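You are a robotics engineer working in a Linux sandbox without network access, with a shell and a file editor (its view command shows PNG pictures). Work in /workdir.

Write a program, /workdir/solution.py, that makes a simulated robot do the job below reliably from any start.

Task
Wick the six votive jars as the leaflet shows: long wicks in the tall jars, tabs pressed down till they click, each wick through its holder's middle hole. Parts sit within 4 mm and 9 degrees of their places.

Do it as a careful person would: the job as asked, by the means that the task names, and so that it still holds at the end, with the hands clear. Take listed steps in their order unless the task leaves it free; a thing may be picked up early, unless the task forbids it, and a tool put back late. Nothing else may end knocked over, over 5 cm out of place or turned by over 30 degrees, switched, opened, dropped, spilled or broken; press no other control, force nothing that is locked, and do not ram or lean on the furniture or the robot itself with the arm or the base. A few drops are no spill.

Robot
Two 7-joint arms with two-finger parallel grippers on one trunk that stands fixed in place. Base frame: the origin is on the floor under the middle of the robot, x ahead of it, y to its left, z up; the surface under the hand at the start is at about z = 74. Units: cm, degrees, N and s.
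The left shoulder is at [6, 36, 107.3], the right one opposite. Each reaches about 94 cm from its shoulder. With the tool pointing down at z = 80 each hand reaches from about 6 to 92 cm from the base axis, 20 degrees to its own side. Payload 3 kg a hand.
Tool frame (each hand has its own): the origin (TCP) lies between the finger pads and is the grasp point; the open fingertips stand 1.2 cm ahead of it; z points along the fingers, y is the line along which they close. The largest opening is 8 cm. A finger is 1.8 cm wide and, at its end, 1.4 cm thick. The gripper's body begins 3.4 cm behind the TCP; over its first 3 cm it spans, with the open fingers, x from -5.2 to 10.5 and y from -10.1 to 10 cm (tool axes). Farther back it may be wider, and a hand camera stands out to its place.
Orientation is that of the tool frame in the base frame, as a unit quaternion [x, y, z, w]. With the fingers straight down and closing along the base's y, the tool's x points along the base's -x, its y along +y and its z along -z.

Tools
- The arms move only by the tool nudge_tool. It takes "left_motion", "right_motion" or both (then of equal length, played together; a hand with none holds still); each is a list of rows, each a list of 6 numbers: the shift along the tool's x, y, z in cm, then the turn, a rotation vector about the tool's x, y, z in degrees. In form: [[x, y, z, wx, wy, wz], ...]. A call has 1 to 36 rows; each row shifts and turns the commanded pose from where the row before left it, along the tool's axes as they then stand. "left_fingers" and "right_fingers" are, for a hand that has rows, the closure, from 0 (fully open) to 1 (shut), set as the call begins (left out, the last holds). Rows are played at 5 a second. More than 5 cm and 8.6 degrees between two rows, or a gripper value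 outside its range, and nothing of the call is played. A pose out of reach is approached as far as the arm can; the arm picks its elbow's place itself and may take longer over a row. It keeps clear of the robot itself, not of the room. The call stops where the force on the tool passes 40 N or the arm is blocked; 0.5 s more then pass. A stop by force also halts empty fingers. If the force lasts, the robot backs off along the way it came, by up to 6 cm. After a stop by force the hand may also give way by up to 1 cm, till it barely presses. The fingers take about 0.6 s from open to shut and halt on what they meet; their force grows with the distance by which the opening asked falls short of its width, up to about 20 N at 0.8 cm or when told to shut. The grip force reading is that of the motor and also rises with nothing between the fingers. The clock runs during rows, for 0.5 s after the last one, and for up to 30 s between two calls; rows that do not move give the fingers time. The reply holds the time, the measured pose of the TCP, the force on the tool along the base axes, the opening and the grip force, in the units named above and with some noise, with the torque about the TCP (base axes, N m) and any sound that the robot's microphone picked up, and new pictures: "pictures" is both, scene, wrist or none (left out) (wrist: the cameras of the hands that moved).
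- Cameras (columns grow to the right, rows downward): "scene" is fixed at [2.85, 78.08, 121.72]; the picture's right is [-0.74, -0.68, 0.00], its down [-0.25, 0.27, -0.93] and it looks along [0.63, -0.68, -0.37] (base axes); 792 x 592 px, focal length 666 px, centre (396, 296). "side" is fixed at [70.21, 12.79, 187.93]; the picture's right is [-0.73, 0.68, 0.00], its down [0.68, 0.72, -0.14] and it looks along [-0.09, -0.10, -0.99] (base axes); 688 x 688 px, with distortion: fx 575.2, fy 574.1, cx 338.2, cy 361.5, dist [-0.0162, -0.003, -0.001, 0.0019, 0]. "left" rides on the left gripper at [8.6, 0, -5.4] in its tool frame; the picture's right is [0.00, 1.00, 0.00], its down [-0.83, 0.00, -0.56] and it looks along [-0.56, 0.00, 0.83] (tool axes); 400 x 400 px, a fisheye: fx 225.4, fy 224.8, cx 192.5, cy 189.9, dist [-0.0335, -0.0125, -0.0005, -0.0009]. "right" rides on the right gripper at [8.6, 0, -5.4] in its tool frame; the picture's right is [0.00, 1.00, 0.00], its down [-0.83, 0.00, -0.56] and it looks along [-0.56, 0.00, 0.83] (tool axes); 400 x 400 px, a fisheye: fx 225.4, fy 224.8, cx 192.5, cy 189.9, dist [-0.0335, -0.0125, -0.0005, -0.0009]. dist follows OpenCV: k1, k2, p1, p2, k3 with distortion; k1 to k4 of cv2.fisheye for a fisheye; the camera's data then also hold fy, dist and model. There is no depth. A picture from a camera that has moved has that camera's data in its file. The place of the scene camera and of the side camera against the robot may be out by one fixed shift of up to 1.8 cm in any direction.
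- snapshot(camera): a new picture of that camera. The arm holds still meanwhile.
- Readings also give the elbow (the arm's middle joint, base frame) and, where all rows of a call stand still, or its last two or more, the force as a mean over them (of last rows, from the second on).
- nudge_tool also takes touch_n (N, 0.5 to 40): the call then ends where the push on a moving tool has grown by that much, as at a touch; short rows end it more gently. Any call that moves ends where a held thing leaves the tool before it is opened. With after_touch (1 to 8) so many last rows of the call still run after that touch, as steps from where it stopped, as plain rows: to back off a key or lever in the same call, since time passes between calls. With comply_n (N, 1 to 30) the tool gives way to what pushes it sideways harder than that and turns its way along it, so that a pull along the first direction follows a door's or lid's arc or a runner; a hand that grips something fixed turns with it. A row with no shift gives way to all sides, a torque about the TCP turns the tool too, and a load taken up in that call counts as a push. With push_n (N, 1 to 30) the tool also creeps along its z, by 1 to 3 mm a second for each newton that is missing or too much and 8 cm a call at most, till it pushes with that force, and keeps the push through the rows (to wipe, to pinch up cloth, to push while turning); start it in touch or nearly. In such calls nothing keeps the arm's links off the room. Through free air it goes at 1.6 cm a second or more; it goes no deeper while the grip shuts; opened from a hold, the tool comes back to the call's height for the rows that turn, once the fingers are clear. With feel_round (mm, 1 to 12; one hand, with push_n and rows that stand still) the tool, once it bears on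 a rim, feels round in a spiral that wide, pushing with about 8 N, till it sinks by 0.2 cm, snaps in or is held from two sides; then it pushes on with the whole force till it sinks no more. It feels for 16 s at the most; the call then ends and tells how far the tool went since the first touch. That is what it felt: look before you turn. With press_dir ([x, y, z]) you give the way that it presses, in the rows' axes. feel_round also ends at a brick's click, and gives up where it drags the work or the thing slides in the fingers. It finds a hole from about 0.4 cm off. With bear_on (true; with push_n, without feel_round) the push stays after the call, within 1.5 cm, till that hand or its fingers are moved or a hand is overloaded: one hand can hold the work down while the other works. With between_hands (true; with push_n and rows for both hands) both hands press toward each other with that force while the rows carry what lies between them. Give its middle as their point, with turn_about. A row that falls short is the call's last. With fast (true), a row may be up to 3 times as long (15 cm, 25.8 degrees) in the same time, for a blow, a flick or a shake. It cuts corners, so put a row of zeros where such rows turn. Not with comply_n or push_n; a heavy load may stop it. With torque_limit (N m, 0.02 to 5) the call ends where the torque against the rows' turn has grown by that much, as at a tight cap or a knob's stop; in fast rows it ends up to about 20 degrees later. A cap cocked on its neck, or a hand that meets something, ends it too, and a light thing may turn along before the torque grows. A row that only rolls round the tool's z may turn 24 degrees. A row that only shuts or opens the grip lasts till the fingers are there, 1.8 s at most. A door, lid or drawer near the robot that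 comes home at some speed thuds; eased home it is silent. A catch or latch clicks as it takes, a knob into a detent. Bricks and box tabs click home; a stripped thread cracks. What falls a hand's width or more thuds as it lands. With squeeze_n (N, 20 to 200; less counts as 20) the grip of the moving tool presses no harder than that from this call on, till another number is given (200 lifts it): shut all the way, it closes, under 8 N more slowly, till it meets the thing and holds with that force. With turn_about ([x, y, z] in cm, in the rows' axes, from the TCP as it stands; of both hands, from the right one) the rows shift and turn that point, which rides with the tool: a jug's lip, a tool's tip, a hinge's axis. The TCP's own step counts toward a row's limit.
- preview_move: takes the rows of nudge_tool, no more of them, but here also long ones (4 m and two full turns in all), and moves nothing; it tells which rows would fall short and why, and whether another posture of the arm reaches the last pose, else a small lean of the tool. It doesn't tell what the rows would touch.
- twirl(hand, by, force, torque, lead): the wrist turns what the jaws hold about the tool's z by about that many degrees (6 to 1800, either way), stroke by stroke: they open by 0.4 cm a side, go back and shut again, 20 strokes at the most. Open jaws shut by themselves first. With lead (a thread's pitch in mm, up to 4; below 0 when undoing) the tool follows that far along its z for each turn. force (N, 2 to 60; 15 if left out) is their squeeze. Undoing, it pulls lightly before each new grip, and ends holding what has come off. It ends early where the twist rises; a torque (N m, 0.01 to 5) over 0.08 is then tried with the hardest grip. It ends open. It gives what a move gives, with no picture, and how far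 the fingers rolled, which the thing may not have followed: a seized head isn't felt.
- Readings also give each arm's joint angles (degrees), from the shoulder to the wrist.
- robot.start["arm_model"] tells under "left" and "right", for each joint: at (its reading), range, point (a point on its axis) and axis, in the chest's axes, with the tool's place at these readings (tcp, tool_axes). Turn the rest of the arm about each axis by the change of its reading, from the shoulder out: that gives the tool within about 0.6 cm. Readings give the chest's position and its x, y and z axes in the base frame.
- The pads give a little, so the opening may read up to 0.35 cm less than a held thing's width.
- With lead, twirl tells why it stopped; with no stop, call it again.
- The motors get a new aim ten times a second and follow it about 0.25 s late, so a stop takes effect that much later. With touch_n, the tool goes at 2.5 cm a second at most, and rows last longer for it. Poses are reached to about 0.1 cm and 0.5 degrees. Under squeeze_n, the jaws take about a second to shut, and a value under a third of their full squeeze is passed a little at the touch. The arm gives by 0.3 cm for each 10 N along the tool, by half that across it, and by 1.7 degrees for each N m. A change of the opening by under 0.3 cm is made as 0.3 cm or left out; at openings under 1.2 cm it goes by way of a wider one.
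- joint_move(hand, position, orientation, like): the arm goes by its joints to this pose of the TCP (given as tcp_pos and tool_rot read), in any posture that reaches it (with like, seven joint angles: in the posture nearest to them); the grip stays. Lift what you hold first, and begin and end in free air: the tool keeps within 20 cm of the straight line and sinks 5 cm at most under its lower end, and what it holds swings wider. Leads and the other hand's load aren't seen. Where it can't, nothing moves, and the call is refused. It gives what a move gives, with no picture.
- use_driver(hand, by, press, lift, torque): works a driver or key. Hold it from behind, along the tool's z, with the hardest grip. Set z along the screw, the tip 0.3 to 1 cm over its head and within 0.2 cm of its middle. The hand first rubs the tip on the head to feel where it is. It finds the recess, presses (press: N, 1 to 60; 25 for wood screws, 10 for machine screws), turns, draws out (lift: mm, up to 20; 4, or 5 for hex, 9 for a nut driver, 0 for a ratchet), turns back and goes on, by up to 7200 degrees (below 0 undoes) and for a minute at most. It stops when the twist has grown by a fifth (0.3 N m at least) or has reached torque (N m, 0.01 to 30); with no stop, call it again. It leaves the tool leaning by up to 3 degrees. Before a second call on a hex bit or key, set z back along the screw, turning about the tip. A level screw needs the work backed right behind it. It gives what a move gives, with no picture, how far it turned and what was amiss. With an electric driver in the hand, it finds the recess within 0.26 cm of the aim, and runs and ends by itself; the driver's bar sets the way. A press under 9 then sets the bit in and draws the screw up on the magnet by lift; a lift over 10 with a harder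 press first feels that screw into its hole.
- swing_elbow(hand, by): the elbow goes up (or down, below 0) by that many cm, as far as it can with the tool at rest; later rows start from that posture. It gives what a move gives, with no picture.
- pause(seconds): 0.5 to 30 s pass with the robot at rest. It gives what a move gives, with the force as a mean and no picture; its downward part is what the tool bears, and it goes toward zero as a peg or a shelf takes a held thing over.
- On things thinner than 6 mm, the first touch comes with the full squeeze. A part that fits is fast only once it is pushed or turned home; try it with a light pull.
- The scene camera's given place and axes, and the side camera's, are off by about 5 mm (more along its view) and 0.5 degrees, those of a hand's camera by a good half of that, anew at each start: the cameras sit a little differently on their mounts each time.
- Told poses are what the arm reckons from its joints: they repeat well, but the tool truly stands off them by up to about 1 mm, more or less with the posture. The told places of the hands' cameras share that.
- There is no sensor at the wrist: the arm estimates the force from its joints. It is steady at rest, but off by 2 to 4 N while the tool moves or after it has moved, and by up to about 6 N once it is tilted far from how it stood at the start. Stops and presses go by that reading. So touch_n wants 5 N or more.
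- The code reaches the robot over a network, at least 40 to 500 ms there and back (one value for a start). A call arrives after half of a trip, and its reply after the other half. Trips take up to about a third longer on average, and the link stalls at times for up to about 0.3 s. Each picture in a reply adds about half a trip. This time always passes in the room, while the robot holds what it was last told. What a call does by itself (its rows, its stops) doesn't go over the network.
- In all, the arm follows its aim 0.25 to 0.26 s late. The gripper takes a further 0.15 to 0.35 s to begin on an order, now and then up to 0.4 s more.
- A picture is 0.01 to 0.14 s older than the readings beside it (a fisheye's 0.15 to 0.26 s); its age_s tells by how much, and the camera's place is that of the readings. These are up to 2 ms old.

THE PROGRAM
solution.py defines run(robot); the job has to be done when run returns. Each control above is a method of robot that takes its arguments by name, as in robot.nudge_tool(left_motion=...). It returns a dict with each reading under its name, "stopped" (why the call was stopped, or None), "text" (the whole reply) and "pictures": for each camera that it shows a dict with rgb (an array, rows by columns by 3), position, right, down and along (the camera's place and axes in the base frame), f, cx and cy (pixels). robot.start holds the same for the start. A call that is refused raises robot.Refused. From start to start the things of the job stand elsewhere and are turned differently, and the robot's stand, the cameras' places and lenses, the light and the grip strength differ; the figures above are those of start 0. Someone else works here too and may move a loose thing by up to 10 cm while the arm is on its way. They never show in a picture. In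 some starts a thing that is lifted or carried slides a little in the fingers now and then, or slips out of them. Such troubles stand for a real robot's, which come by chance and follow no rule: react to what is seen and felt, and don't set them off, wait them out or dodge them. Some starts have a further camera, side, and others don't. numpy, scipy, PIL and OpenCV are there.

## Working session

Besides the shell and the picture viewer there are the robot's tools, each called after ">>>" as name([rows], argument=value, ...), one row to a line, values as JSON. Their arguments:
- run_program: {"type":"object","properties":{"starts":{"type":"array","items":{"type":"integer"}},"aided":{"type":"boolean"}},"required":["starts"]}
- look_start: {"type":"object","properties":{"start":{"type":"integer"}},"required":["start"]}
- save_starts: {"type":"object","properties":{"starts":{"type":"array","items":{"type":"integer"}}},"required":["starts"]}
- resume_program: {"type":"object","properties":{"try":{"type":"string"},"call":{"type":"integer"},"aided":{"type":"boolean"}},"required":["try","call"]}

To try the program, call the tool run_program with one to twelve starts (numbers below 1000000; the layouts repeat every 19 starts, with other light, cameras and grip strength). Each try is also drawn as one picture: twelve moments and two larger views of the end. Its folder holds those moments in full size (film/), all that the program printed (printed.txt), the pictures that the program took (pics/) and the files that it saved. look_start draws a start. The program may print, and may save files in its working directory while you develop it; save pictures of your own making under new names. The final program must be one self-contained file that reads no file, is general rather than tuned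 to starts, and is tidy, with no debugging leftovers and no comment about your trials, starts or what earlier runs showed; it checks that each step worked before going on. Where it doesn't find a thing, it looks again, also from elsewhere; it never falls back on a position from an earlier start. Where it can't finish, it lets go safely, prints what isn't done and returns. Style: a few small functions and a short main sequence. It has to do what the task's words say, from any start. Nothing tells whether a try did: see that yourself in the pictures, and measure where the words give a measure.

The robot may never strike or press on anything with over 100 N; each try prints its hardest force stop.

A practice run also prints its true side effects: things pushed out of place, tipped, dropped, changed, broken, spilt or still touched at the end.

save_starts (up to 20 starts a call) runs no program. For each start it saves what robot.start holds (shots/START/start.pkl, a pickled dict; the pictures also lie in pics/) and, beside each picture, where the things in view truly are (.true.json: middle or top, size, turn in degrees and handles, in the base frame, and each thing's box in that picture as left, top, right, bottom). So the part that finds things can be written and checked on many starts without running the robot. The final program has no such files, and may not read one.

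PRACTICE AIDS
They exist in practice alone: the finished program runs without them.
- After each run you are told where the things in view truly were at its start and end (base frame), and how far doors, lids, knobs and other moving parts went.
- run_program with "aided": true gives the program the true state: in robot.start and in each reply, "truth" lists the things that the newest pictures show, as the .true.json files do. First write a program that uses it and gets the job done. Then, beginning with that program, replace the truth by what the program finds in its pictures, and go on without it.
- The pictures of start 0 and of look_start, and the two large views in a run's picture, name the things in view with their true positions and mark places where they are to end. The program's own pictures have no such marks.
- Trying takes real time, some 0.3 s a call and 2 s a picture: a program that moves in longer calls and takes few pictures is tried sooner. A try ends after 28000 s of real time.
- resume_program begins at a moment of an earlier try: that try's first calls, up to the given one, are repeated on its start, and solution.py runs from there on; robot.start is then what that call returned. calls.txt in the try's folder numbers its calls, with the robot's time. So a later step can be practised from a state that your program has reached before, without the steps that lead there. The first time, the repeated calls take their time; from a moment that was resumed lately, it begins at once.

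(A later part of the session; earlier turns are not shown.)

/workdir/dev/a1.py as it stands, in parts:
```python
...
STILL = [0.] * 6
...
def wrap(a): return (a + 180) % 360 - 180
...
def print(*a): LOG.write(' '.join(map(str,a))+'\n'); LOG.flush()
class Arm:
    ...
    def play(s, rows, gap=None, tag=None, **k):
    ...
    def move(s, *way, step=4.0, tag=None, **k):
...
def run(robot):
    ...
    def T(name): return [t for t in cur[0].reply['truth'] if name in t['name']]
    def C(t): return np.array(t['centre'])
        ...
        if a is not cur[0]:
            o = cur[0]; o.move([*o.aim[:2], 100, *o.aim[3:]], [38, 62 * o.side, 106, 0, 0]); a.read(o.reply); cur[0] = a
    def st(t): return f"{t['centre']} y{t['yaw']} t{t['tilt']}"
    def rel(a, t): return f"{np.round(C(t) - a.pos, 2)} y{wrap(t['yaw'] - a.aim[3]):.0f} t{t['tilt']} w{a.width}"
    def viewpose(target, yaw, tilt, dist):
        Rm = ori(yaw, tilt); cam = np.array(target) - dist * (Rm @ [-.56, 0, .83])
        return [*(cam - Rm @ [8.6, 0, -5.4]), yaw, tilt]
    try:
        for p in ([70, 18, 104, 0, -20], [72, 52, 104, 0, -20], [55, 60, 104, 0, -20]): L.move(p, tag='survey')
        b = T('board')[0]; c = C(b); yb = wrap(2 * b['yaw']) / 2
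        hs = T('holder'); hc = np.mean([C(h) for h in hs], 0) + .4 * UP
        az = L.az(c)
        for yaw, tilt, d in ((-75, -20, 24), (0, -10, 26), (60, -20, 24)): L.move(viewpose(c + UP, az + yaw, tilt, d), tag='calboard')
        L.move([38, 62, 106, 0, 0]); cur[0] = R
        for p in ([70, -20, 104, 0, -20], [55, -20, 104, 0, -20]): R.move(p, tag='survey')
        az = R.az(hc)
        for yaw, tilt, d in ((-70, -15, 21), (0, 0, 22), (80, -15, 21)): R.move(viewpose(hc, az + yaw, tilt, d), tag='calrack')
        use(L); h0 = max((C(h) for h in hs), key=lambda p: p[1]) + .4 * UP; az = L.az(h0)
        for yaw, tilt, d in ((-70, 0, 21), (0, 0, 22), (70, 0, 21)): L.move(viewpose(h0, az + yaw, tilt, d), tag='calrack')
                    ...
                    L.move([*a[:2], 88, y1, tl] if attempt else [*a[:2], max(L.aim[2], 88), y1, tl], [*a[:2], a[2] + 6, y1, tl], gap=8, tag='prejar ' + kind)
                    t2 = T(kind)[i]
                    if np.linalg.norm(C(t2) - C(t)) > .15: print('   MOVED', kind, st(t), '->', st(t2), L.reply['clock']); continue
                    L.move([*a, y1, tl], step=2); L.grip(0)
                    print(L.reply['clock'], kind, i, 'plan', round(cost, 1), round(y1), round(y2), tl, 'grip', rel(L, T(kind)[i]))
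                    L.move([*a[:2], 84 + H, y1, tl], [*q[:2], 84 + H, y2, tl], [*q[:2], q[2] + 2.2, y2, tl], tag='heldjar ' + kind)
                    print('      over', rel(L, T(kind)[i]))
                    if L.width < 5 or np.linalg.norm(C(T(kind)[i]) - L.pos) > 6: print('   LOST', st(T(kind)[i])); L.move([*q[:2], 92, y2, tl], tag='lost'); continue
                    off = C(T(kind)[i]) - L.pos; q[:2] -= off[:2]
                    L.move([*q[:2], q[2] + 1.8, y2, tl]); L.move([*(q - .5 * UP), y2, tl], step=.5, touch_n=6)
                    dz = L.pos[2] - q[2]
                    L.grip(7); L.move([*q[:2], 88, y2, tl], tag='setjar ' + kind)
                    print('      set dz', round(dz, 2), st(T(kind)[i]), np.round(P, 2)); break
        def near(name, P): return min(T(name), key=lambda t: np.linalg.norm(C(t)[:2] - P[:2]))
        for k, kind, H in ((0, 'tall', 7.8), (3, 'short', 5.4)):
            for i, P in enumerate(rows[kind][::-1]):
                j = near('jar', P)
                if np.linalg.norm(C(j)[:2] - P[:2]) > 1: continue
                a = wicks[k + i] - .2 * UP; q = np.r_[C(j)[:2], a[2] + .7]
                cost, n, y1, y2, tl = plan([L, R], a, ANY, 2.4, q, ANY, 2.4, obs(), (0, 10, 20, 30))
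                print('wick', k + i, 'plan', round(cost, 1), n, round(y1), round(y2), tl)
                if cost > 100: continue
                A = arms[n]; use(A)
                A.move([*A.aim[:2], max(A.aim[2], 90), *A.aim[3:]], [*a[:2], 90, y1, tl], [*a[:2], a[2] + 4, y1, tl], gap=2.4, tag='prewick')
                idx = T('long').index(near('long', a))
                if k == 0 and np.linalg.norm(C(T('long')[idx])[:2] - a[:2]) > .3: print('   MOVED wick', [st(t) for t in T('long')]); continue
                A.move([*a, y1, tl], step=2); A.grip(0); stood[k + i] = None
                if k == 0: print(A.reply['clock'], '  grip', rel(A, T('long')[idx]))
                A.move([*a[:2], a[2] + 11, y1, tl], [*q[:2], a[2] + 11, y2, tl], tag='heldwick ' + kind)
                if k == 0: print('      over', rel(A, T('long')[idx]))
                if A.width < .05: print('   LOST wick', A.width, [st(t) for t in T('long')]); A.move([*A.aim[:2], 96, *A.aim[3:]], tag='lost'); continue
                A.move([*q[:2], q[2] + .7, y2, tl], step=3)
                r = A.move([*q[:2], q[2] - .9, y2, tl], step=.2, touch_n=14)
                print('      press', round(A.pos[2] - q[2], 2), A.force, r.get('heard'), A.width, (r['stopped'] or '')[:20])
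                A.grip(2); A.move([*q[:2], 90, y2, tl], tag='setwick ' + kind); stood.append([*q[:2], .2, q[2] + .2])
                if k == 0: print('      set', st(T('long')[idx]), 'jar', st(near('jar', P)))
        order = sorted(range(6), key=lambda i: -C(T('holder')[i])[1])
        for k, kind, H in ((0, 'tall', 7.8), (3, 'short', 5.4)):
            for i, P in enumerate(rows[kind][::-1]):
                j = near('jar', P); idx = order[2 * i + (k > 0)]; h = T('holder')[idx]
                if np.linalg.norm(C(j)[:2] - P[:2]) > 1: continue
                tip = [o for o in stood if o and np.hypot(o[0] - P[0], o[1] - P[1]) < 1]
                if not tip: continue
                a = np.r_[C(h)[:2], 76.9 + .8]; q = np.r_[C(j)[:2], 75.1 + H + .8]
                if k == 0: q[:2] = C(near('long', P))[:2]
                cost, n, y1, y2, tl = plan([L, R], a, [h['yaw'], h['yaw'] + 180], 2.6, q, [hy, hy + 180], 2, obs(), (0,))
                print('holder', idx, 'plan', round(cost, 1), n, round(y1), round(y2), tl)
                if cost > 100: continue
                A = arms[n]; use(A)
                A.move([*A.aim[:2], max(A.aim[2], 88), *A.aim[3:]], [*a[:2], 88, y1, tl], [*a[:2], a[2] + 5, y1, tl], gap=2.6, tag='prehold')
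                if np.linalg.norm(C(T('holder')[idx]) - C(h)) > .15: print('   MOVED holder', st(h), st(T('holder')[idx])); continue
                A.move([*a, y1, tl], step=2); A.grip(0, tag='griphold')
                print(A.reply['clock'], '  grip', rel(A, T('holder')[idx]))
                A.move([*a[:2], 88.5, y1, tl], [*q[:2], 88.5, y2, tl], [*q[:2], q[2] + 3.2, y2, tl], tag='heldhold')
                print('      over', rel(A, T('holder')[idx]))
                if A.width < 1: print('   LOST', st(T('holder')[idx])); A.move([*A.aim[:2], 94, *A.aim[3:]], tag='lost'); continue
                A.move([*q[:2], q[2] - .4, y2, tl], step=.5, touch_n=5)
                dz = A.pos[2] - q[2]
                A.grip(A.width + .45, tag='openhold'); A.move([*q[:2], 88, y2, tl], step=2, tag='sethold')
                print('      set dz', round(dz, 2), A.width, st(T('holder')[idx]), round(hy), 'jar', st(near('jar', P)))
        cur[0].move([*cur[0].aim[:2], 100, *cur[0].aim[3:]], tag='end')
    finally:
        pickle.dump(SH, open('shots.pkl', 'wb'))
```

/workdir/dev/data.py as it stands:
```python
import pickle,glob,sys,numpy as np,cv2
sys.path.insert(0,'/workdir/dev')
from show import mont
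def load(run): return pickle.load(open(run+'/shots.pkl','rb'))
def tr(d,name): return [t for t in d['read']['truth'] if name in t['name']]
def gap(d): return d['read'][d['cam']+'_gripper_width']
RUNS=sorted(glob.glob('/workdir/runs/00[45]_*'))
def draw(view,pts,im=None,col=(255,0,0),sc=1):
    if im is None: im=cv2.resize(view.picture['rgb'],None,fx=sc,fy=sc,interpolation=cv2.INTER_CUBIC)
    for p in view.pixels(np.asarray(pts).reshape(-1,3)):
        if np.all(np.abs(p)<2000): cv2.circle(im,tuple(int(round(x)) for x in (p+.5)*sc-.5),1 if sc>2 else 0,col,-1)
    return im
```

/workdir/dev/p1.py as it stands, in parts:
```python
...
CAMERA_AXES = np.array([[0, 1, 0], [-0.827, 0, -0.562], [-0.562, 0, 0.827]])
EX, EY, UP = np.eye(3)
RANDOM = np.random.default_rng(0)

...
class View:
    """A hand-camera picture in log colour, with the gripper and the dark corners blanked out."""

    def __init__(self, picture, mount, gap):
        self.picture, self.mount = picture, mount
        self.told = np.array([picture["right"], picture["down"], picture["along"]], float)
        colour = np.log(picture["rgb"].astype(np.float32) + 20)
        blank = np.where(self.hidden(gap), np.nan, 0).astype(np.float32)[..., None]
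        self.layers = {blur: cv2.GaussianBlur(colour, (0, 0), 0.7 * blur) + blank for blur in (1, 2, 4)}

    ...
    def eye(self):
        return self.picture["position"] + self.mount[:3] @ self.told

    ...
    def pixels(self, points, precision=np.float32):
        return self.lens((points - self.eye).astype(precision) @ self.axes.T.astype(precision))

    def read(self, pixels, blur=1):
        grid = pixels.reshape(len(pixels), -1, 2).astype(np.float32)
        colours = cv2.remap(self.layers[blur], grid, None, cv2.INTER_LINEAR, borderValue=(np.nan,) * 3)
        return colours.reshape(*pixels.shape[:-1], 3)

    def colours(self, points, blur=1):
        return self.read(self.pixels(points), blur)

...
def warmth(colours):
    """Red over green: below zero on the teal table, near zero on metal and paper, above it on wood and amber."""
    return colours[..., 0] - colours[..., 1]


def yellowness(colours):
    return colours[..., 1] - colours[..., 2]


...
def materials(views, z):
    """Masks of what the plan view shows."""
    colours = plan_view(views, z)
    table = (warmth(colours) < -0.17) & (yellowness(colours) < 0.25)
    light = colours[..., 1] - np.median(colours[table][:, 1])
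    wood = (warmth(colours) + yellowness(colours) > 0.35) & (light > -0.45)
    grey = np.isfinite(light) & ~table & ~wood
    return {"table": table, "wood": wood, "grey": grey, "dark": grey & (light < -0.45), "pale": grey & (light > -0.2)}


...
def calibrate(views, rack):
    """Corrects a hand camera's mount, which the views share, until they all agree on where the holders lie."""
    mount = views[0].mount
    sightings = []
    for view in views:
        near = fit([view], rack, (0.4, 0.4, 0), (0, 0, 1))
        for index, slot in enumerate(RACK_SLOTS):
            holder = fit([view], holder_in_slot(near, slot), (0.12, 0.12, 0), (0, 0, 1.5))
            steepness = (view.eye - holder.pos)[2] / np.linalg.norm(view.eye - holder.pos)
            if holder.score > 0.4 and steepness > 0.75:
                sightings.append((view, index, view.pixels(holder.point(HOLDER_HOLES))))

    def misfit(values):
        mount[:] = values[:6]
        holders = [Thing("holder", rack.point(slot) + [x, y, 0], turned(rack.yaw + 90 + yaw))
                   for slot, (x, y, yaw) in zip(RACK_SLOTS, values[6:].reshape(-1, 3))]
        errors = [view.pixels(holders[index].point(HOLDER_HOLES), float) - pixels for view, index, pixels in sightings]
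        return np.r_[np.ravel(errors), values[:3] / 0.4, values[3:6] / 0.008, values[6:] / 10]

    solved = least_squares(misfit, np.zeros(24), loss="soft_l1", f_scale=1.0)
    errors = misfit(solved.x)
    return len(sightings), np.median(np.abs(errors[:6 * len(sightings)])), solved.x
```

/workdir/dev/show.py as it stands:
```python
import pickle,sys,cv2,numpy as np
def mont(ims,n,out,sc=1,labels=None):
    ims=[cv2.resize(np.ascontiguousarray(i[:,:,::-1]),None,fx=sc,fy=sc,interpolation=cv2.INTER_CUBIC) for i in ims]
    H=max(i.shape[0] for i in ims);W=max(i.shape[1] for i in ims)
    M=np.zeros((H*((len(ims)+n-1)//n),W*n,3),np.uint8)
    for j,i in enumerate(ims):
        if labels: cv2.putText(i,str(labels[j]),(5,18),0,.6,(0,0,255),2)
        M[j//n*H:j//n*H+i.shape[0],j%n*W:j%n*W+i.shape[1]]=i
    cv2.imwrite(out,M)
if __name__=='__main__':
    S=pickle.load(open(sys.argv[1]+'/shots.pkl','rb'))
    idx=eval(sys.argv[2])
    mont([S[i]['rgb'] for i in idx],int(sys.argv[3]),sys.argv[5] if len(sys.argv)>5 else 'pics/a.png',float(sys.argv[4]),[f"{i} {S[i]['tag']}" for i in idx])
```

```bash
cd /workdir; python - <<'E'
s=open('dev/p1.py').read()
s=s.replace('''        colour = np.log(picture["rgb"].astype(np.float32) + 20)
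''','''        colour = np.log(picture["rgb"].astype(np.float32) + 20)
        colour -= np.median(colour[GRIPPER_PATCH], axis=(0, 1))
''')
s=s.replace('''"""A hand-camera picture in log colour, with the gripper and the dark corners blanked out."""''','''"""A hand-camera picture in log colour, balanced on the white gripper, which is then blanked out."""''')
s=s.replace("EX, EY, UP = np.eye(3)\n","GRIPPER_PATCH = np.s_[372:395, 140:260]\nEX, EY, UP = np.eye(3)\n")
s=s.replace('''    table = (warmth(colours) < -0.17) & (yellowness(colours) < 0.25)
''','''    table = (warmth(colours) < -0.13) & (yellowness(colours) < 0.15)
''')
s=s.replace('''    wood = (warmth(colours) + yellowness(colours) > 0.35) & (light > -0.45)
''','''    wood = (warmth(colours) + yellowness(colours) > 0.28) & (light > -0.45)
''')
s=s.replace('''    return {"table": table, "wood": wood, "grey": grey, "dark": grey & (light < -0.45), "pale": grey & (light > -0.2)}
''','''    top = np.zeros(table.shape, np.uint8)
    cells = cv2.findNonZero(cv2.morphologyEx(table.astype(np.uint8), cv2.MORPH_OPEN, np.ones((7, 7), np.uint8)))
    top = cv2.fillConvexPoly(top, cv2.convexHull(cells), 1) > 0
    return {"table": table, "top": top, "wood": wood & top, "grey": grey & top,
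            "dark": grey & top & (light < -0.4), "pale": grey & (light > -0.2)}
''')
s=s.replace("steepness > 0.75","steepness > 0.6")
open('dev/p1.py','w').write(s)
E
python /tmp/t.py | cut -c1-170; python /tmp/t2.py
```

```text
4_start1 board [ 0.28 -0.32] 0.4 0.58 rack [ 0.53 -0.1 ] -0.6 0.55 strip [6.16 0.34] -0.4 0.62 leaf [71. 35.] 5 0.9 2.4
4_start3 board [0.11 0.03] -0.2 0.56 rack [-0.08 -0.2 ] -0.4 0.59 strip [5.99 0.04] -0.3 0.65 leaf [90. 26.] -13 0.86 2.3
4_start4 board [ 0.01 -0.18] 0.3 0.62 rack [ 0.13 -0.33] -0.0 0.66 strip [6.27 0.23] 0.5 0.69 leaf [90. -1.] 20 0.84 2.5
4_start5 board [-0.32 -0.  ] 0.4 0.61 rack [-0.16 -0.09] -0.0 0.68 strip [ 6.2  -0.13] -0.0 0.6 leaf [73.  9.] -1 0.9 2.4
_start10 board [ 0.01 -0.02] -0.4 0.65 rack [-0.02 -0.24] 0.1 0.7 strip [6.13 0.19] 0.4 0.7 leaf [88. 18.] -1 0.8 2.3
_start11 board [-0.35  0.22] -0.8 0.53 rack [-0.45 -0.18] -0.2 0.62 strip [ 5.97 -0.36] 0.1 0.61 leaf [81. 21.] -13 0.87 2.4
_start12 board [-0.35 -0.33] 0.5 0.63 rack [-0.49 -0.14] 0.0 0.59 strip [ 6.2  -0.23] -0.6 0.62 leaf [84. 27.] -1 0.89 2.4
5_start2 board [-0.14  0.  ] -0.2 0.6 rack [-0.2  -0.21] 0.2 0.62 strip [ 6.1  -0.19] -0.2 0.65 leaf [77. 25.] 5 0.88 2.3
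5_start6 board [-0.33 -0.03] 0.3 0.58 rack [-0.04 -0.02] 0.4 0.55 strip [ 6.05 -0.28] 0.0 0.61 leaf [72.  9.] -13 0.9 2.4
5_start7 board [0.02 0.06] -0.3 0.56 rack [-0.33  0.27] -0.5 0.59 strip [ 5.81 -0.17] -0.9 0.58 leaf [80.  7.] -1 0.88 2.4
5_start8 board [-0.27  0.05] 0.5 0.63 rack [ 0.15 -0.19] -0.3 0.62 strip [ 5.91 -0.02] 1.0 0.62 leaf [77. 29.] -10 0.87 2.4
5_start9 board [-0.   -0.52] -0.3 0.62 rack [ 0.12 -0.24] -0.1 0.67 strip [ 6.36 -0.11] -0.1 0.64 leaf [81. 24.] -4 0.87 2.4
4_start1 left 12 0.14 [0.23 0.24 0.01] [-0.35 -0.    0.09] 1.0 1 [ 0.13 -0.8 ] [0.13 0.8 ] [-0.14 -0.99]
4_start1 right 18 0.11 [-0.2  -0.14 -0.06] [-0.1  -0.04 -0.02] 1.2 3 [0.03 0.04] [0.06 0.05] [0.23 0.23]
4_start3 left 13 0.15 [-0.23  0.15 -0.02] [-0.3  -0.11 -0.07] 1.0 0
4_start3 right 18 0.06 [0.04 0.05 0.02] [ 0.01 -0.1  -0.03] 1.0 0
4_start4 left 13 0.21 [-0.01  0.16 -0.03] [-0.34  0.08  0.12] 1.0 0
4_start4 right 18 0.06 [0.07 0.08 0.01] [-0.11 -0.19 -0.08] 1.0 0
4_start5 left 13 0.14 [-0.07  0.1   0.2 ] [0.46 0.14 0.11] 1.2 2 [0.06 0.02] [0.09 0.02] [-0.2   0.13]
4_start5 right 18 0.09 [0.09 0.21 0.06] [-0.09 -0.05  0.01] 1.2 4 [0.03 0.03] [0.09 0.08] [-0.19 -0.07]
_start10 left 14 0.14 [-0.14 -0.07 -0.04] [-0.07  0.04  0.02] 1.2 3 [ 0.19 -0.02] [0.22 0.05] [0.3  0.13]
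_start10 right 18 0.11 [ 0.16 -0.12 -0.  ] [ 0.1  -0.17 -0.1 ] 1.2 3 [-0.01  0.05] [0.04 0.1 ] [ 0.1  -0.15]
_start11 left 13 0.15 [-0.09  0.39  0.12] [-0.24  0.04  0.03] 1.2 3 [0.05 0.2 ] [0.1  0.23] [-0.36  0.31]
_start11 right 18 0.14 [-0.06  0.03  0.06] [ 0.3  -0.34 -0.21] 1.1 2 [-0.1  -0.04] [0.14 0.05] [-0.23 -0.06]
_start12 left 13 0.17 [0.25 0.11 0.03] [ 0.04 -0.14  0.06] 1.4 5 [0.1  0.05] [0.12 0.09] [-0.04 -0.24]
_start12 right 18 0.12 [-0.13  0.17  0.17] [ 0.58 -0.34 -0.18] 1.1 1 [0.18 0.  ] [0.18 0.  ] [-0.22  0.04]
5_start2 left 13 0.27 [-0.08  0.36  0.01] [-0.36 -0.48 -0.11] 1.2 3 [-0.09  0.04] [0.11 0.06] [-0.4  0. ]
5_start2 right 18 0.08 [-0.02  0.07  0.04] [ 0.04 -0.05 -0.07] 1.1 3 [ 0.08 -0.07] [0.12 0.12] [-0.02 -0.06]
5_start6 left 14 0.16 [0.1  0.53 0.26] [-0.07  0.13  0.22] 1.3 4 [-0.13  0.05] [0.16 0.08] [-0.74 -0.02]
5_start6 right 18 0.08 [-0.07 -0.02  0.02] [ 0.19 -0.06 -0.05] 1.1 2 [ 0.07 -0.03] [0.11 0.03] [0.04 0.02]
5_start7 left 12 0.11 [ 0.07  0.11 -0.02] [-0.23 -0.06  0.03] 1.1 2 [0.17 0.04] [0.17 0.04] [ 0.11 -0.04]
5_start7 right 18 0.04 [-0.21  0.28  0.1 ] [0.03 0.15 0.03] 1.3 4 [-0.02  0.02] [0.03 0.03] [-0.36  0.27]
5_start8 left 13 0.18 [-0.21  0.26  0.06] [-0.19 -0.14 -0.11] 1.2 6 [ 0.05 -0.02] [0.07 0.07] [-0.2   0.15]
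5_start8 right 18 0.18 [-0.45 -0.18 -0.04] [-0.02 -0.4  -0.27] 1.0 0
5_start9 left 12 0.21 [ 0.25  0.29 -0.02] [-0.47 -0.1   0.08] 1.2 3 [-0.05 -0.05] [0.09 0.08] [-0.25 -0.32]
5_start9 right 18 0.13 [ 0.06 -0.2  -0.06] [ 0.01 -0.12 -0.05] 1.3 3 [ 0.09 -0.02] [0.11 0.05] [ 0.33 -0.11]
```

```bash
cd /workdir; python - <<'E'
s=open('dev/a1.py').read()
# drop the survey and calibration
a=s.index("        for p in ([70, 18, 104, 0, -20]"); b=s.index("        b = T('board')[0]; c = C(b); yb = wrap(2 * b['yaw']) / 2\n        u =")
s=s[:a]+"        L.move([60, 20, 104, 0, -20], tag='survey'); R.move([38,-62,106,0,0]); JO=[.2,.3,.45,.2,.3,.45]; WO=[0,.25,.45,.8,.15,0]; HO=[.2,.0,.3,0,.4,.27]\n"+s[b:]
s=s.replace("off = C(T(kind)[i]) - L.pos; q[:2] -= off[:2]","off = C(T(kind)[i]) - L.pos; q[:2] -= off[:2]; o=JO.pop(0); q[1]+=o; print('  OFFSET',o)")
s=s.replace("                    dz = L.pos[2] - q[2]\n","""                    dz = L.pos[2] - q[2]
                    print('      touch', round(dz,2), st(T(kind)[i]), st(T('board')[0]))
                    if dz>.4 and kind=='tall':
                        r=L.play([STILL]*3,push_n=8,feel_round=5,press_dir=[float(x) for x in L.rot.T@-UP]); print('      felt',round(L.pos[2]-q[2],2),st(T(kind)[i]), st(T('board')[0])); q[:2]=L.pos[:2]
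""")
s=s.replace("q = np.r_[C(j)[:2], a[2] + .7]\n","q = np.r_[C(j)[:2], a[2] + .7]; o=WO.pop(0); q[1]+=o; print('  OFFSET',o)\n")
s=s.replace("                if k == 0: q[:2] = C(near('long', P))[:2]\n","                q[:2] = C(near('long', P))[:2] if k == 0 else tip[0][:2]\n                o=HO.pop(0); q[0]+=o; print('  OFFSET',o)\n")
s=s.replace("                dz = A.pos[2] - q[2]\n","                dz = A.pos[2] - q[2]; print('      stop',A.force,st(T('holder')[idx]),st(near('long',P)))\n")
s=s.replace("'jar', st(near('jar', P)))\n        cur","'jar', st(near('jar', P)),st(near('long',P)))\n        cur")
open('solution.py','w').write(s)
E
grep -n OFFSET solution.py | cut -c1-150
```

```text
139:                    off = C(T(kind)[i]) - L.pos; q[:2] -= off[:2]; o=JO.pop(0); q[1]+=o; print('  OFFSET',o)
152:                a = wicks[k + i] - .2 * UP; q = np.r_[C(j)[:2], a[2] + .7]; o=WO.pop(0); q[1]+=o; print('  OFFSET',o)
179:                o=HO.pop(0); q[0]+=o; print('  OFFSET',o)
```

>>> run_program(starts=[5,10], aided=true)

```text
start 5: the program ran to its end; ended at 339 s after 148 calls; force stops 0; side effects: none; picture: runs/006_start5/film.png
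truly, at the start (base frame, cm): pouring board middle [53.9, 14.7, 75.1], turned 167.0 degrees; tall votive jar middle [62.6, 32.7, 77.9], turned 93.0 degrees; small wick holder middle [50.7, -10.8, 76.5], turned 4.0 degrees; tall votive jar middle [44.0, 66.2, 77.9], turned 17.0 degrees; small wick holder middle [51.0, -15.1, 76.5], turned 4.0 degrees; tall votive jar middle [45.8, 55.4, 77.9], turned -170.0 degrees; small wick holder middle [51.3, -19.4, 76.5], turned 4.0 degrees; short votive jar middle [47.2, 36.6, 76.7], turned 149.0 degrees; small wick holder middle [51.6, -23.7, 76.5], turned 4.0 degrees; short votive jar middle [64.0, 53.0, 76.7], turned 79.0 degrees; small wick holder middle [51.9, -27.9, 76.5], turned 4.0 degrees; short votive jar middle [54.8, 48.1, 76.7], turned -155.0 degrees; small wick holder middle [52.2, -32.2, 76.5], turned 4.0 degrees; long wick middle [63.0, -8.0, 79.7], turned 86.0 degrees; long wick middle [62.7, -12.0, 79.7], turned 86.0 degrees; long wick middle [62.5, -16.0, 79.7], turned 86.0 degrees
truly, at the end (base frame, cm): pouring board middle [53.9, 14.7, 75.1], turned 167.0 degrees; tall votive jar middle [43.1, 12.1, 78.9], turned 63.0 degrees; small wick holder middle [63.0, 7.7, 82.5], turned 78.0 degrees; tall votive jar middle [62.8, 7.7, 78.9], turned -58.0 degrees; small wick holder middle [64.6, 17.9, 80.2], turned -110.0 degrees; tall votive jar middle [52.8, 9.9, 78.9], turned 130.0 degrees; small wick holder middle [52.7, 9.8, 82.5], turned 77.0 degrees; short votive jar middle [45.3, 21.9, 77.7], turned 82.0 degrees; small wick holder middle [55.7, 19.1, 80.2], turned -107.0 degrees; short votive jar middle [64.8, 17.5, 77.7], turned 99.0 degrees; small wick holder middle [43.3, 12.0, 82.5], turned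 78.0 degrees; short votive jar middle [54.9, 19.6, 77.7], turned -107.0 degrees; small wick holder middle [45.5, 21.9, 80.1], turned 74.0 degrees; long wick middle [62.7, 7.7, 80.6], turned 100.0 degrees; long wick middle [52.8, 9.9, 80.5], turned 100.0 degrees; long wick middle [43.1, 12.1, 80.5], turned 100.0 degrees

start 10: the program ran to its end; ended at 327 s after 137 calls; force stops 0; side effects: none; picture: runs/006_start10/film.png
truly, at the start (base frame, cm): pouring board middle [61.9, 16.6, 75.1], turned -3.0 degrees; tall votive jar middle [72.9, 33.0, 77.9], turned -152.0 degrees; small wick holder middle [62.2, -5.2, 76.5], turned -20.0 degrees; tall votive jar middle [75.9, 58.4, 77.9], turned -64.0 degrees; small wick holder middle [60.8, -9.3, 76.5], turned -20.0 degrees; tall votive jar middle [78.2, 70.2, 77.9], turned -129.0 degrees; small wick holder middle [59.3, -13.3, 76.5], turned -20.0 degrees; short votive jar middle [53.3, 38.9, 76.7], turned 21.0 degrees; small wick holder middle [57.8, -17.4, 76.5], turned -20.0 degrees; short votive jar middle [62.1, 54.7, 76.7], turned 42.0 degrees; small wick holder middle [56.3, -21.4, 76.5], turned -20.0 degrees; short votive jar middle [52.5, 67.6, 76.7], turned 143.0 degrees; small wick holder middle [54.9, -25.5, 76.5], turned -20.0 degrees; long wick middle [78.6, -4.1, 79.7], turned 86.0 degrees; long wick middle [78.3, -8.1, 79.7], turned 86.0 degrees; long wick middle [78.1, -12.0, 79.7], turned 86.0 degrees
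truly, at the end (base frame, cm): pouring board middle [61.9, 16.6, 75.1], turned -3.0 degrees; tall votive jar middle [51.5, 12.3, 78.9], turned 177.0 degrees; small wick holder middle [71.9, 11.1, 82.5], turned -93.0 degrees; tall votive jar middle [64.2, 62.0, 76.8], turned 20.0 degrees; small wick holder middle [73.2, 22.8, 80.2], turned -87.0 degrees; tall votive jar middle [71.7, 11.1, 78.9], turned -12.0 degrees; small wick holder middle [59.3, -13.3, 76.5], turned -20.0 degrees; short votive jar middle [52.2, 22.3, 77.7], turned -37.0 degrees; small wick holder middle [57.9, 8.8, 76.2], turned -61.0 degrees; short votive jar middle [62.2, 21.8, 77.7], turned -3.0 degrees; small wick holder middle [51.6, 12.2, 82.5], turned 86.0 degrees; short votive jar middle [72.2, 20.9, 77.7], turned 64.0 degrees; small wick holder middle [53.1, 22.2, 80.1], turned 86.0 degrees; long wick middle [71.7, 11.1, 80.5], turned 93.0 degrees; long wick middle [78.3, -8.1, 79.7], turned 87.0 degrees; long wick middle [51.6, 12.3, 80.6], turned 95.0 degrees
```

```bash
cd /workdir; grep -v -e ' grip ' -e ' over ' runs/006_start5/log.txt | cut -c1-250 | sed 's/the force on the tool changed.*//; s/stopped in row [0-9]* (.*//'; echo; grep -v -e ' grip ' -e ' over ' runs/006_start10/log.txt | cut -c1-250| sed 's/the force on the tool changed.*//; s/stopped in row [0-9]* (.*//'
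```

```text
   MOVED tall [62.6, 32.7, 77.9] y93.0 t0 -> [68.0, 38.7, 77.9] y94.0 t0 7.7
  OFFSET 0.2
      touch 0.85 [43.1, 12.2, 79.8] y64.0 t0 [53.9, 14.7, 75.1] y167.0 t0
   !! 22.2 ['the left tool went since the first touch: [0.0, -0.04, -0.84]'] 
      felt -0.03 [43.1, 12.1, 78.9] y64.0 t0 [53.9, 14.7, 75.1] y167.0 t0
      set dz 0.85 [43.1, 12.1, 78.9] y64.0 t0 [43.03 12.08 75.1 ]
  OFFSET 0.3
      touch 0.91 [52.8, 10.0, 79.8] y130.0 t0 [53.9, 14.7, 75.1] y167.0 t0
   !! 41.5 ['the left tool went since the first touch: [-0.01, -0.1, -0.87]'] 
      felt 0.04 [52.8, 9.9, 78.9] y130.0 t0 [53.9, 14.7, 75.1] y167.0 t0
      set dz 0.91 [52.8, 9.9, 78.9] y130.0 t0 [52.78  9.83 75.1 ]
  OFFSET 0.45
      touch 0.91 [62.5, 7.9, 79.8] y-59.0 t0 [53.9, 14.7, 75.1] y167.0 t0
   !! 62.6 ['the left tool went since the first touch: [0.04, -0.05, -0.83]'] 
      felt 0.06 [62.6, 7.8, 78.9] y-59.0 t0 [53.9, 14.7, 75.1] y167.0 t0
      set dz 0.91 [62.6, 7.8, 78.9] y-59.0 t0 [62.52  7.58 75.1 ]
  OFFSET 0.2
      touch 0.87 [45.3, 22.0, 78.7] y89.0 t0 [53.9, 14.7, 75.1] y167.0 t0
      set dz 0.87 [45.2, 21.8, 77.7] y86.0 t0 [45.28 21.82 75.1 ]
  OFFSET 0.3
      touch 1.06 [55.0, 19.9, 78.7] y-109.0 t0 [53.9, 14.7, 75.1] y167.0 t0
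      set dz 1.06 [55.0, 19.6, 77.7] y-107.0 t0 [55.02 19.57 75.1 ]
  OFFSET 0.45
      touch 0.94 [64.8, 17.6, 78.6] y94.0 t0 [53.9, 14.7, 75.1] y167.0 t0
      set dz 0.94 [64.8, 17.5, 77.7] y99.0 t0 [64.77 17.32 75.1 ]
  OFFSET 0
wick 0 plan 0.1 left -45 -30 0
      press -0.01 [1.2 0.7 3.4] None 0.15 
      set [62.6, 7.8, 80.6] y101.0 t0 jar [62.6, 7.8, 78.9] y-59.0 t0
  OFFSET 0.25
wick 1 plan 0.1 left -45 -30 0
   !! 142.0 ['heard: snap'] 
      press 0.06 [ 1.2 -1.3  2. ] snap 0.15 
      set [52.8, 9.9, 80.5] y100.0 t0 jar [52.8, 9.9, 78.9] y130.0 t0
  OFFSET 0.45
wick 2 plan 0.1 left -45 -30 0
   !! 158.5 ['heard: snap'] 
      press 0.01 [ 1.2 -2.2 -0.9] snap 0.15 
      set [43.0, 12.1, 80.5] y100.0 t0 jar [43.0, 12.1, 78.9] y63.0 t0
  OFFSET 0.8
wick 3 plan 1.5 left -45 -30 10
      press 0.19 [-0.7 -3.7  0.9] None 0.15 
  OFFSET 0.15
wick 4 plan 0.4 right 45 45 0
   !! 200.1 ['heard: snap'] 
      press 0.09 [ 0.9  1.6 -0.9] snap 0.15 
  OFFSET 0
wick 5 plan 0.1 right 15 60 0
   !! 219.6 ['heard: snap'] 
      press 0.12 [1.4 0.2 0.4] snap 0.18 
  OFFSET 0.2
holder 0 plan 0.7 right 4 77 0
      stop [0.2 0.6 0.2] [62.9, 7.8, 82.5] y77.0 t0 [62.6, 7.8, 80.6] y100.0 t0
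      set dz 0.01 1.77 [63.0, 7.7, 82.5] y78.0 t0 -103 jar [62.8, 7.7, 78.9] y-58.0 t0 [62.7, 7.7, 80.6] y100.0 t0
  OFFSET 0.0
holder 2 plan 0.5 right 4 77 0
      stop [ 0.3  0.3 -0.8] [52.7, 9.8, 82.5] y77.0 t0 [52.8, 9.9, 80.5] y100.0 t0
      set dz 0.03 1.77 [52.7, 9.8, 82.5] y77.0 t0 -103 jar [52.8, 9.9, 78.9] y130.0 t0 [52.8, 9.9, 80.5] y100.0 t0
  OFFSET 0.3
holder 4 plan 0.3 right 4 77 0
      stop [-0.1  0.4 -0.2] [43.3, 12.1, 82.5] y77.0 t0 [43.0, 12.1, 80.5] y100.0 t0
      set dz -0.02 1.77 [43.3, 12.0, 82.5] y78.0 t0 -103 jar [43.1, 12.1, 78.9] y63.0 t0 [43.1, 12.1, 80.5] y100.0 t0
  OFFSET 0
holder 1 plan 1.5 left 4 -103 0
      stop [-0.3 -0.4 -1.7] [64.8, 18.4, 81.7] y-103.0 t10 [62.7, 7.7, 80.6] y100.0 t0
      set dz 1.66 1.83 [64.6, 17.9, 80.2] y-110.0 t3 -103 jar [64.8, 17.5, 77.7] y99.0 t0 [62.7, 7.7, 80.6] y100.0 t0
  OFFSET 0.4
holder 3 plan 1.6 left 4 -103 0
      stop [-0.2  1.9  1.6] [55.5, 19.8, 82.5] y-103.0 t1 [52.8, 9.9, 80.5] y100.0 t0
      set dz 2.42 1.77 [55.7, 19.1, 80.2] y-107.0 t3 -103 jar [54.9, 19.6, 77.7] y-107.0 t0 [52.8, 9.9, 80.5] y100.0 t0
  OFFSET 0.27
holder 5 plan 1.8 right 4 77 0
      stop [ 0.2  1.3 -1.2] [45.4, 21.8, 80.1] y77.0 t0 [43.1, 12.1, 80.5] y100.0 t0
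      set dz 0.07 1.77 [45.5, 21.9, 80.1] y74.0 t0 -103 jar [45.3, 21.9, 77.7] y82.0 t0 [43.1, 12.1, 80.5] y100.0 t0

  OFFSET 0.2
      touch 0.01 [51.7, 12.3, 78.9] y179.0 t0 [61.9, 16.6, 75.1] y-3.0 t0
      set dz 0.01 [51.6, 12.3, 78.9] y179.0 t0 [51.65 12.13 75.1 ]
   !! 29.7 [] 
   LOST [68.3, 63.4, 76.9] y-160.0 t90
   lying [64.3, 61.9, 76.9] y20.0 t90
  OFFSET 0.3
      touch 0.9 [71.7, 11.2, 79.9] y-13.0 t0 [61.9, 16.6, 75.1] y-3.0 t0
   !! 52.3 ['the left tool went since the first touch: [-0.17, -0.14, -0.94]'] 
      felt -0.06 [71.6, 11.1, 78.9] y-13.0 t0 [61.9, 16.6, 75.1] y-3.0 t0
      set dz 0.9 [71.6, 11.1, 78.9] y-13.0 t0 [71.62 11.08 75.1 ]
   !! 63.1 [] 
   LOST [53.0, 38.4, 76.7] y22.0 t0
  OFFSET 0.45
      touch 0.93 [52.2, 22.4, 78.6] y-38.0 t0 [61.9, 16.6, 75.1] y-3.0 t0
      set dz 0.93 [52.2, 22.2, 77.7] y-37.0 t0 [52.18 22.12 75.1 ]
  OFFSET 0.2
      touch -0.0 [62.2, 21.8, 77.7] y-3.0 t0 [61.9, 16.6, 75.1] y-3.0 t0
      set dz -0.0 [62.2, 21.7, 77.7] y-3.0 t0 [62.16 21.59 75.1 ]
   !! 106.8 [] 
   LOST [53.0, 66.6, 76.7] y142.0 t0
  OFFSET 0.3
      touch 0.92 [72.1, 21.2, 78.6] y67.0 t0 [61.9, 16.6, 75.1] y-3.0 t0
      set dz 0.92 [72.2, 20.9, 77.7] y64.0 t0 [72.15 21.07 75.1 ]
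  OFFSET 0
wick 0 plan 1.7 right 30 30 10
   !! 148.3 ['heard: snap'] 
      press 0.08 [ 0.3 -0.4  2.7] snap 0.17 
      set [71.6, 11.1, 80.5] y92.0 t0 jar [71.6, 11.1, 78.9] y-12.0 t0
  OFFSET 0.25
wick 2 plan 0.3 right 45 45 0
      press 0.19 [-0.1  0.1  2.5] None 0.15 
      set [51.6, 12.3, 80.6] y96.0 t0 jar [51.6, 12.3, 78.9] y178.0 t0
  OFFSET 0.45
wick 3 plan 8.3 right 60 45 30
      press 0.09 [ 0.8 -2.   4.7] None 0.17 
  OFFSET 0.8
wick 4 plan 2.8 right 30 45 10
      press 0.4 [1.  0.5 1.9] None 0.17 
  OFFSET 0.15
wick 5 plan 0.1 right 15 45 0
      press 0.14 [0.7 0.2 2.3] None 0.17 
  OFFSET 0.2
holder 0 plan 1.0 left -20 -93 0
      stop [-0.3  0.   0.7] [71.8, 11.1, 82.5] y-93.0 t0 [71.6, 11.1, 80.5] y92.0 t0
      set dz 0.18 1.74 [71.9, 11.1, 82.5] y-93.0 t0 -93 jar [71.7, 11.1, 78.9] y-12.0 t0 [71.7, 11.1, 80.5] y93.0 t0
  OFFSET 0.0
holder 4 plan 0.9 right -20 87 0
      stop [-0.4 -0.1  0.3] [51.6, 12.2, 82.5] y87.0 t0 [51.6, 12.3, 80.6] y96.0 t0
      set dz 0.26 1.74 [51.6, 12.2, 82.5] y86.0 t0 -93 jar [51.5, 12.3, 78.9] y177.0 t0 [51.6, 12.3, 80.6] y95.0 t0
  OFFSET 0.3
holder 1 plan 1.1 left -20 -93 0
      stop [-0.2  0.   2.4] [72.4, 21.4, 82.6] y-93.0 t1 [71.7, 11.1, 80.5] y93.0 t0
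      set dz 2.61 1.74 [73.2, 22.8, 80.2] y-87.0 t10 -93 jar [72.2, 20.9, 77.7] y64.0 t0 [71.7, 11.1, 80.5] y93.0 t0
  OFFSET 0
holder 3 plan 1.2 left -20 -93 0
   !! 302.3 [] 
   LOST [57.9, 8.8, 76.2] y-61.0 t9
  OFFSET 0.4
holder 5 plan 2.4 right -20 87 0
   !! 322.0 ['heard: snap'] 
      stop [-1.6 -0.3 -0.1] [52.7, 22.2, 82.6] y87.0 t2 [51.6, 12.3, 80.6] y95.0 t0
      set dz 2.56 1.74 [53.1, 22.2, 80.1] y86.0 t0 -93 jar [52.2, 22.3, 77.7] y-37.0 t0 [51.6, 12.3, 80.6] y95.0 t0
```

```bash
cd /workdir; grep -B1 -A2 'left the tool' runs/006_start10/log.txt | cut -c1-220; grep -n -i 'slip\|drop' runs/006_start10/calls.txt | head -5; sed -n 1,16p runs/006_start10/calls.txt | cut -c1-200
```

```text
28.1 tall 1 plan 0.1 15 -30 0 grip [ 0.12  0.12 -3.11] y-79 t0 w5.67
   !! 29.7 [] stopped in row 4 (left hand): the held thing left the tool; the commanded pose is now the measured one
      over [ -7.04   7.22 -14.89] y-173 t90 w0.0
   LOST [68.3, 63.4, 76.9] y-160.0 t90
--
61.6 short 0 plan 0.5 0 -60 0 grip [ 0.02  0.06 -1.82] y21 t0 w5.78
   !! 63.1 [] stopped in row 4 (left hand): the held thing left the tool; the commanded pose is now the measured one
      over [ -0.24   0.09 -12.54] y24 t0 w0.57
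   LOST [53.0, 38.4, 76.7] y22.0 t0
--
105.3 short 2 plan 0.4 30 -45 0 grip [-0.07  0.07 -1.94] y113 t0 w5.78
   !! 106.8 [] stopped in row 4 (left hand): the held thing left the tool; the commanded pose is now the measured one
      over [  0.02   0.23 -12.73] y114 t0 w0.0
   LOST [53.0, 66.6, 76.7] y142.0 t0
--
299.3   grip [-0.06  0.05 -1.26] y0 t1 w1.34
   !! 302.3 [] stopped in row 12 (left hand): the held thing left the tool; the commanded pose is now the measured one
      over [ -3.36  -5.53 -12.28] y17 t9 w0.0
   LOST [57.9, 8.8, 76.2] y-61.0 t9
1 1.6 s nudge_tool
2 5.3 s nudge_tool
3 8.4 s nudge_tool
4 9.7 s nudge_tool
5 11.4 s nudge_tool
6 15.0 s nudge_tool
7 15.9 s nudge_tool
8 17.7 s nudge_tool
9 19.4 s nudge_tool
10 20.8 s nudge_tool
11 24.9 s nudge_tool
12 26.2 s nudge_tool
13 28.1 s nudge_tool
14 29.7 s nudge_tool
15 33.2 s nudge_tool
16 38.0 s nudge_tool
```

View /workdir/runs/006_start10/film.png

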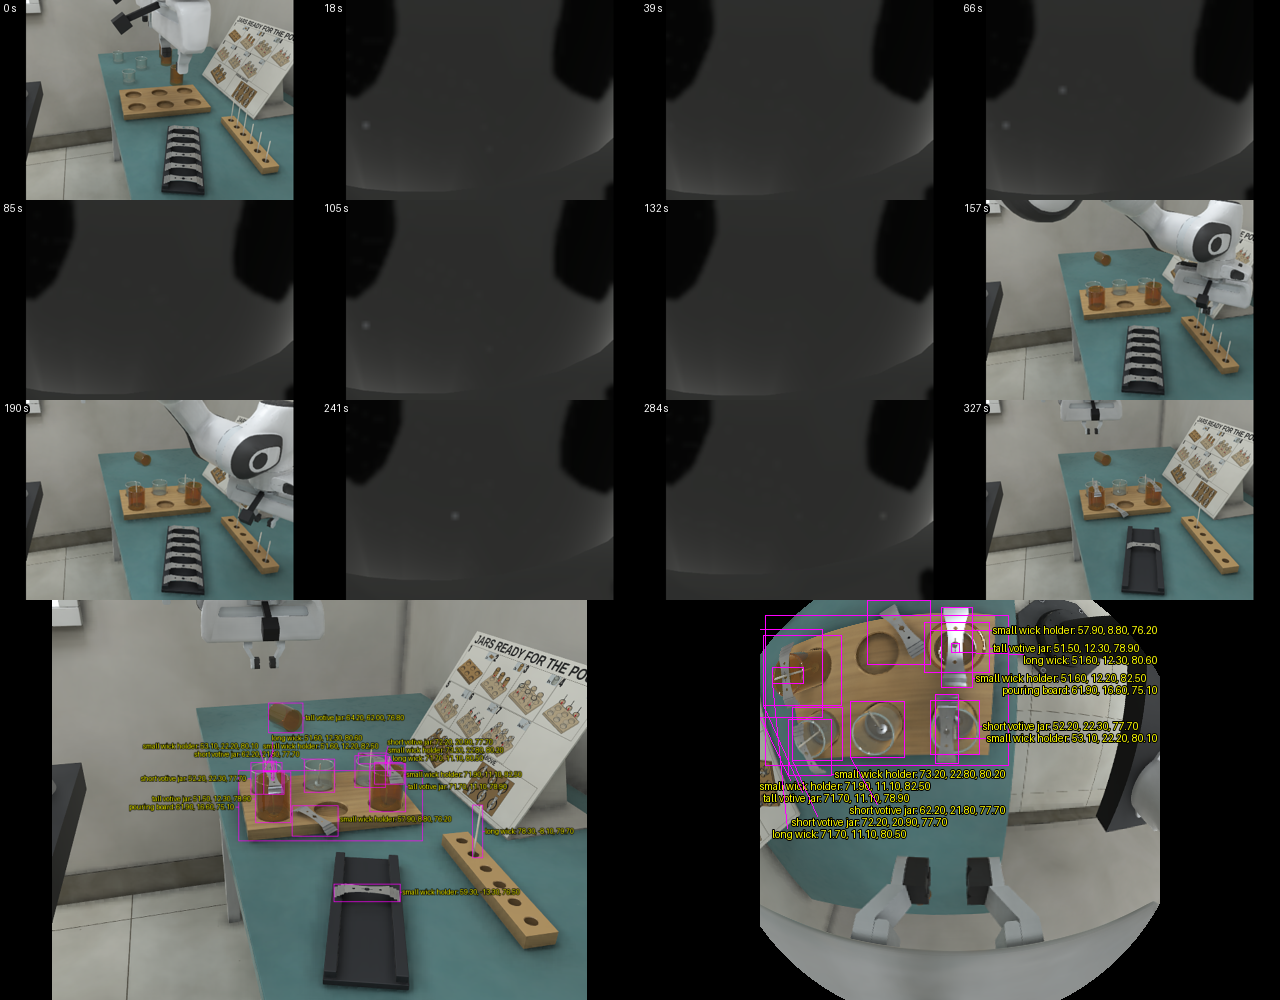

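```bash
cd /workdir; python - <<'E'
import sys; sys.path.insert(0,'dev')
from data import *; from p1 import *
ims=[];lab=[]
for run in ['runs/004_start4','runs/005_start11','runs/006_start10']:
    S=load(run); n=0; c=[]
    for d in S:
        for t in tr(d,'jar'):
            if t['tilt']>60:
                v=View(d,np.zeros(6),gap(d)); p=v.pixels(np.array([t['centre']]))[0]; dist=np.linalg.norm(v.eye-t['centre'])
                if np.isfinite(v.colours(np.array([[t['centre']]]))).all(): c.append((dist,d,p,t))
    c.sort(key=lambda e:e[0])
    for dist,d,p,t in c[:4]:
        ims.append(cv2.getRectSubPix(d['rgb'],(130,130),tuple(map(float,p)))); lab.append(f"{run[-2:]} {t['name'][:5]} {dist:.0f}")
S=load('runs/005_start6')
for tag in ('heldjar short','setjar short','heldwick short','setwick short','heldhold','sethold','prejar short','prewick'):
    d=[d for d in S if d['tag']==tag][-1]; ims.append(cv2.getRectSubPix(d['rgb'],(130,130),(195,{'heldjar short':250,'heldhold':215}.get(tag,195)))); lab.append(tag)
mont(ims,5,'pics/a.jpg',2.4,lab)
E
```

```text
(no output)
```

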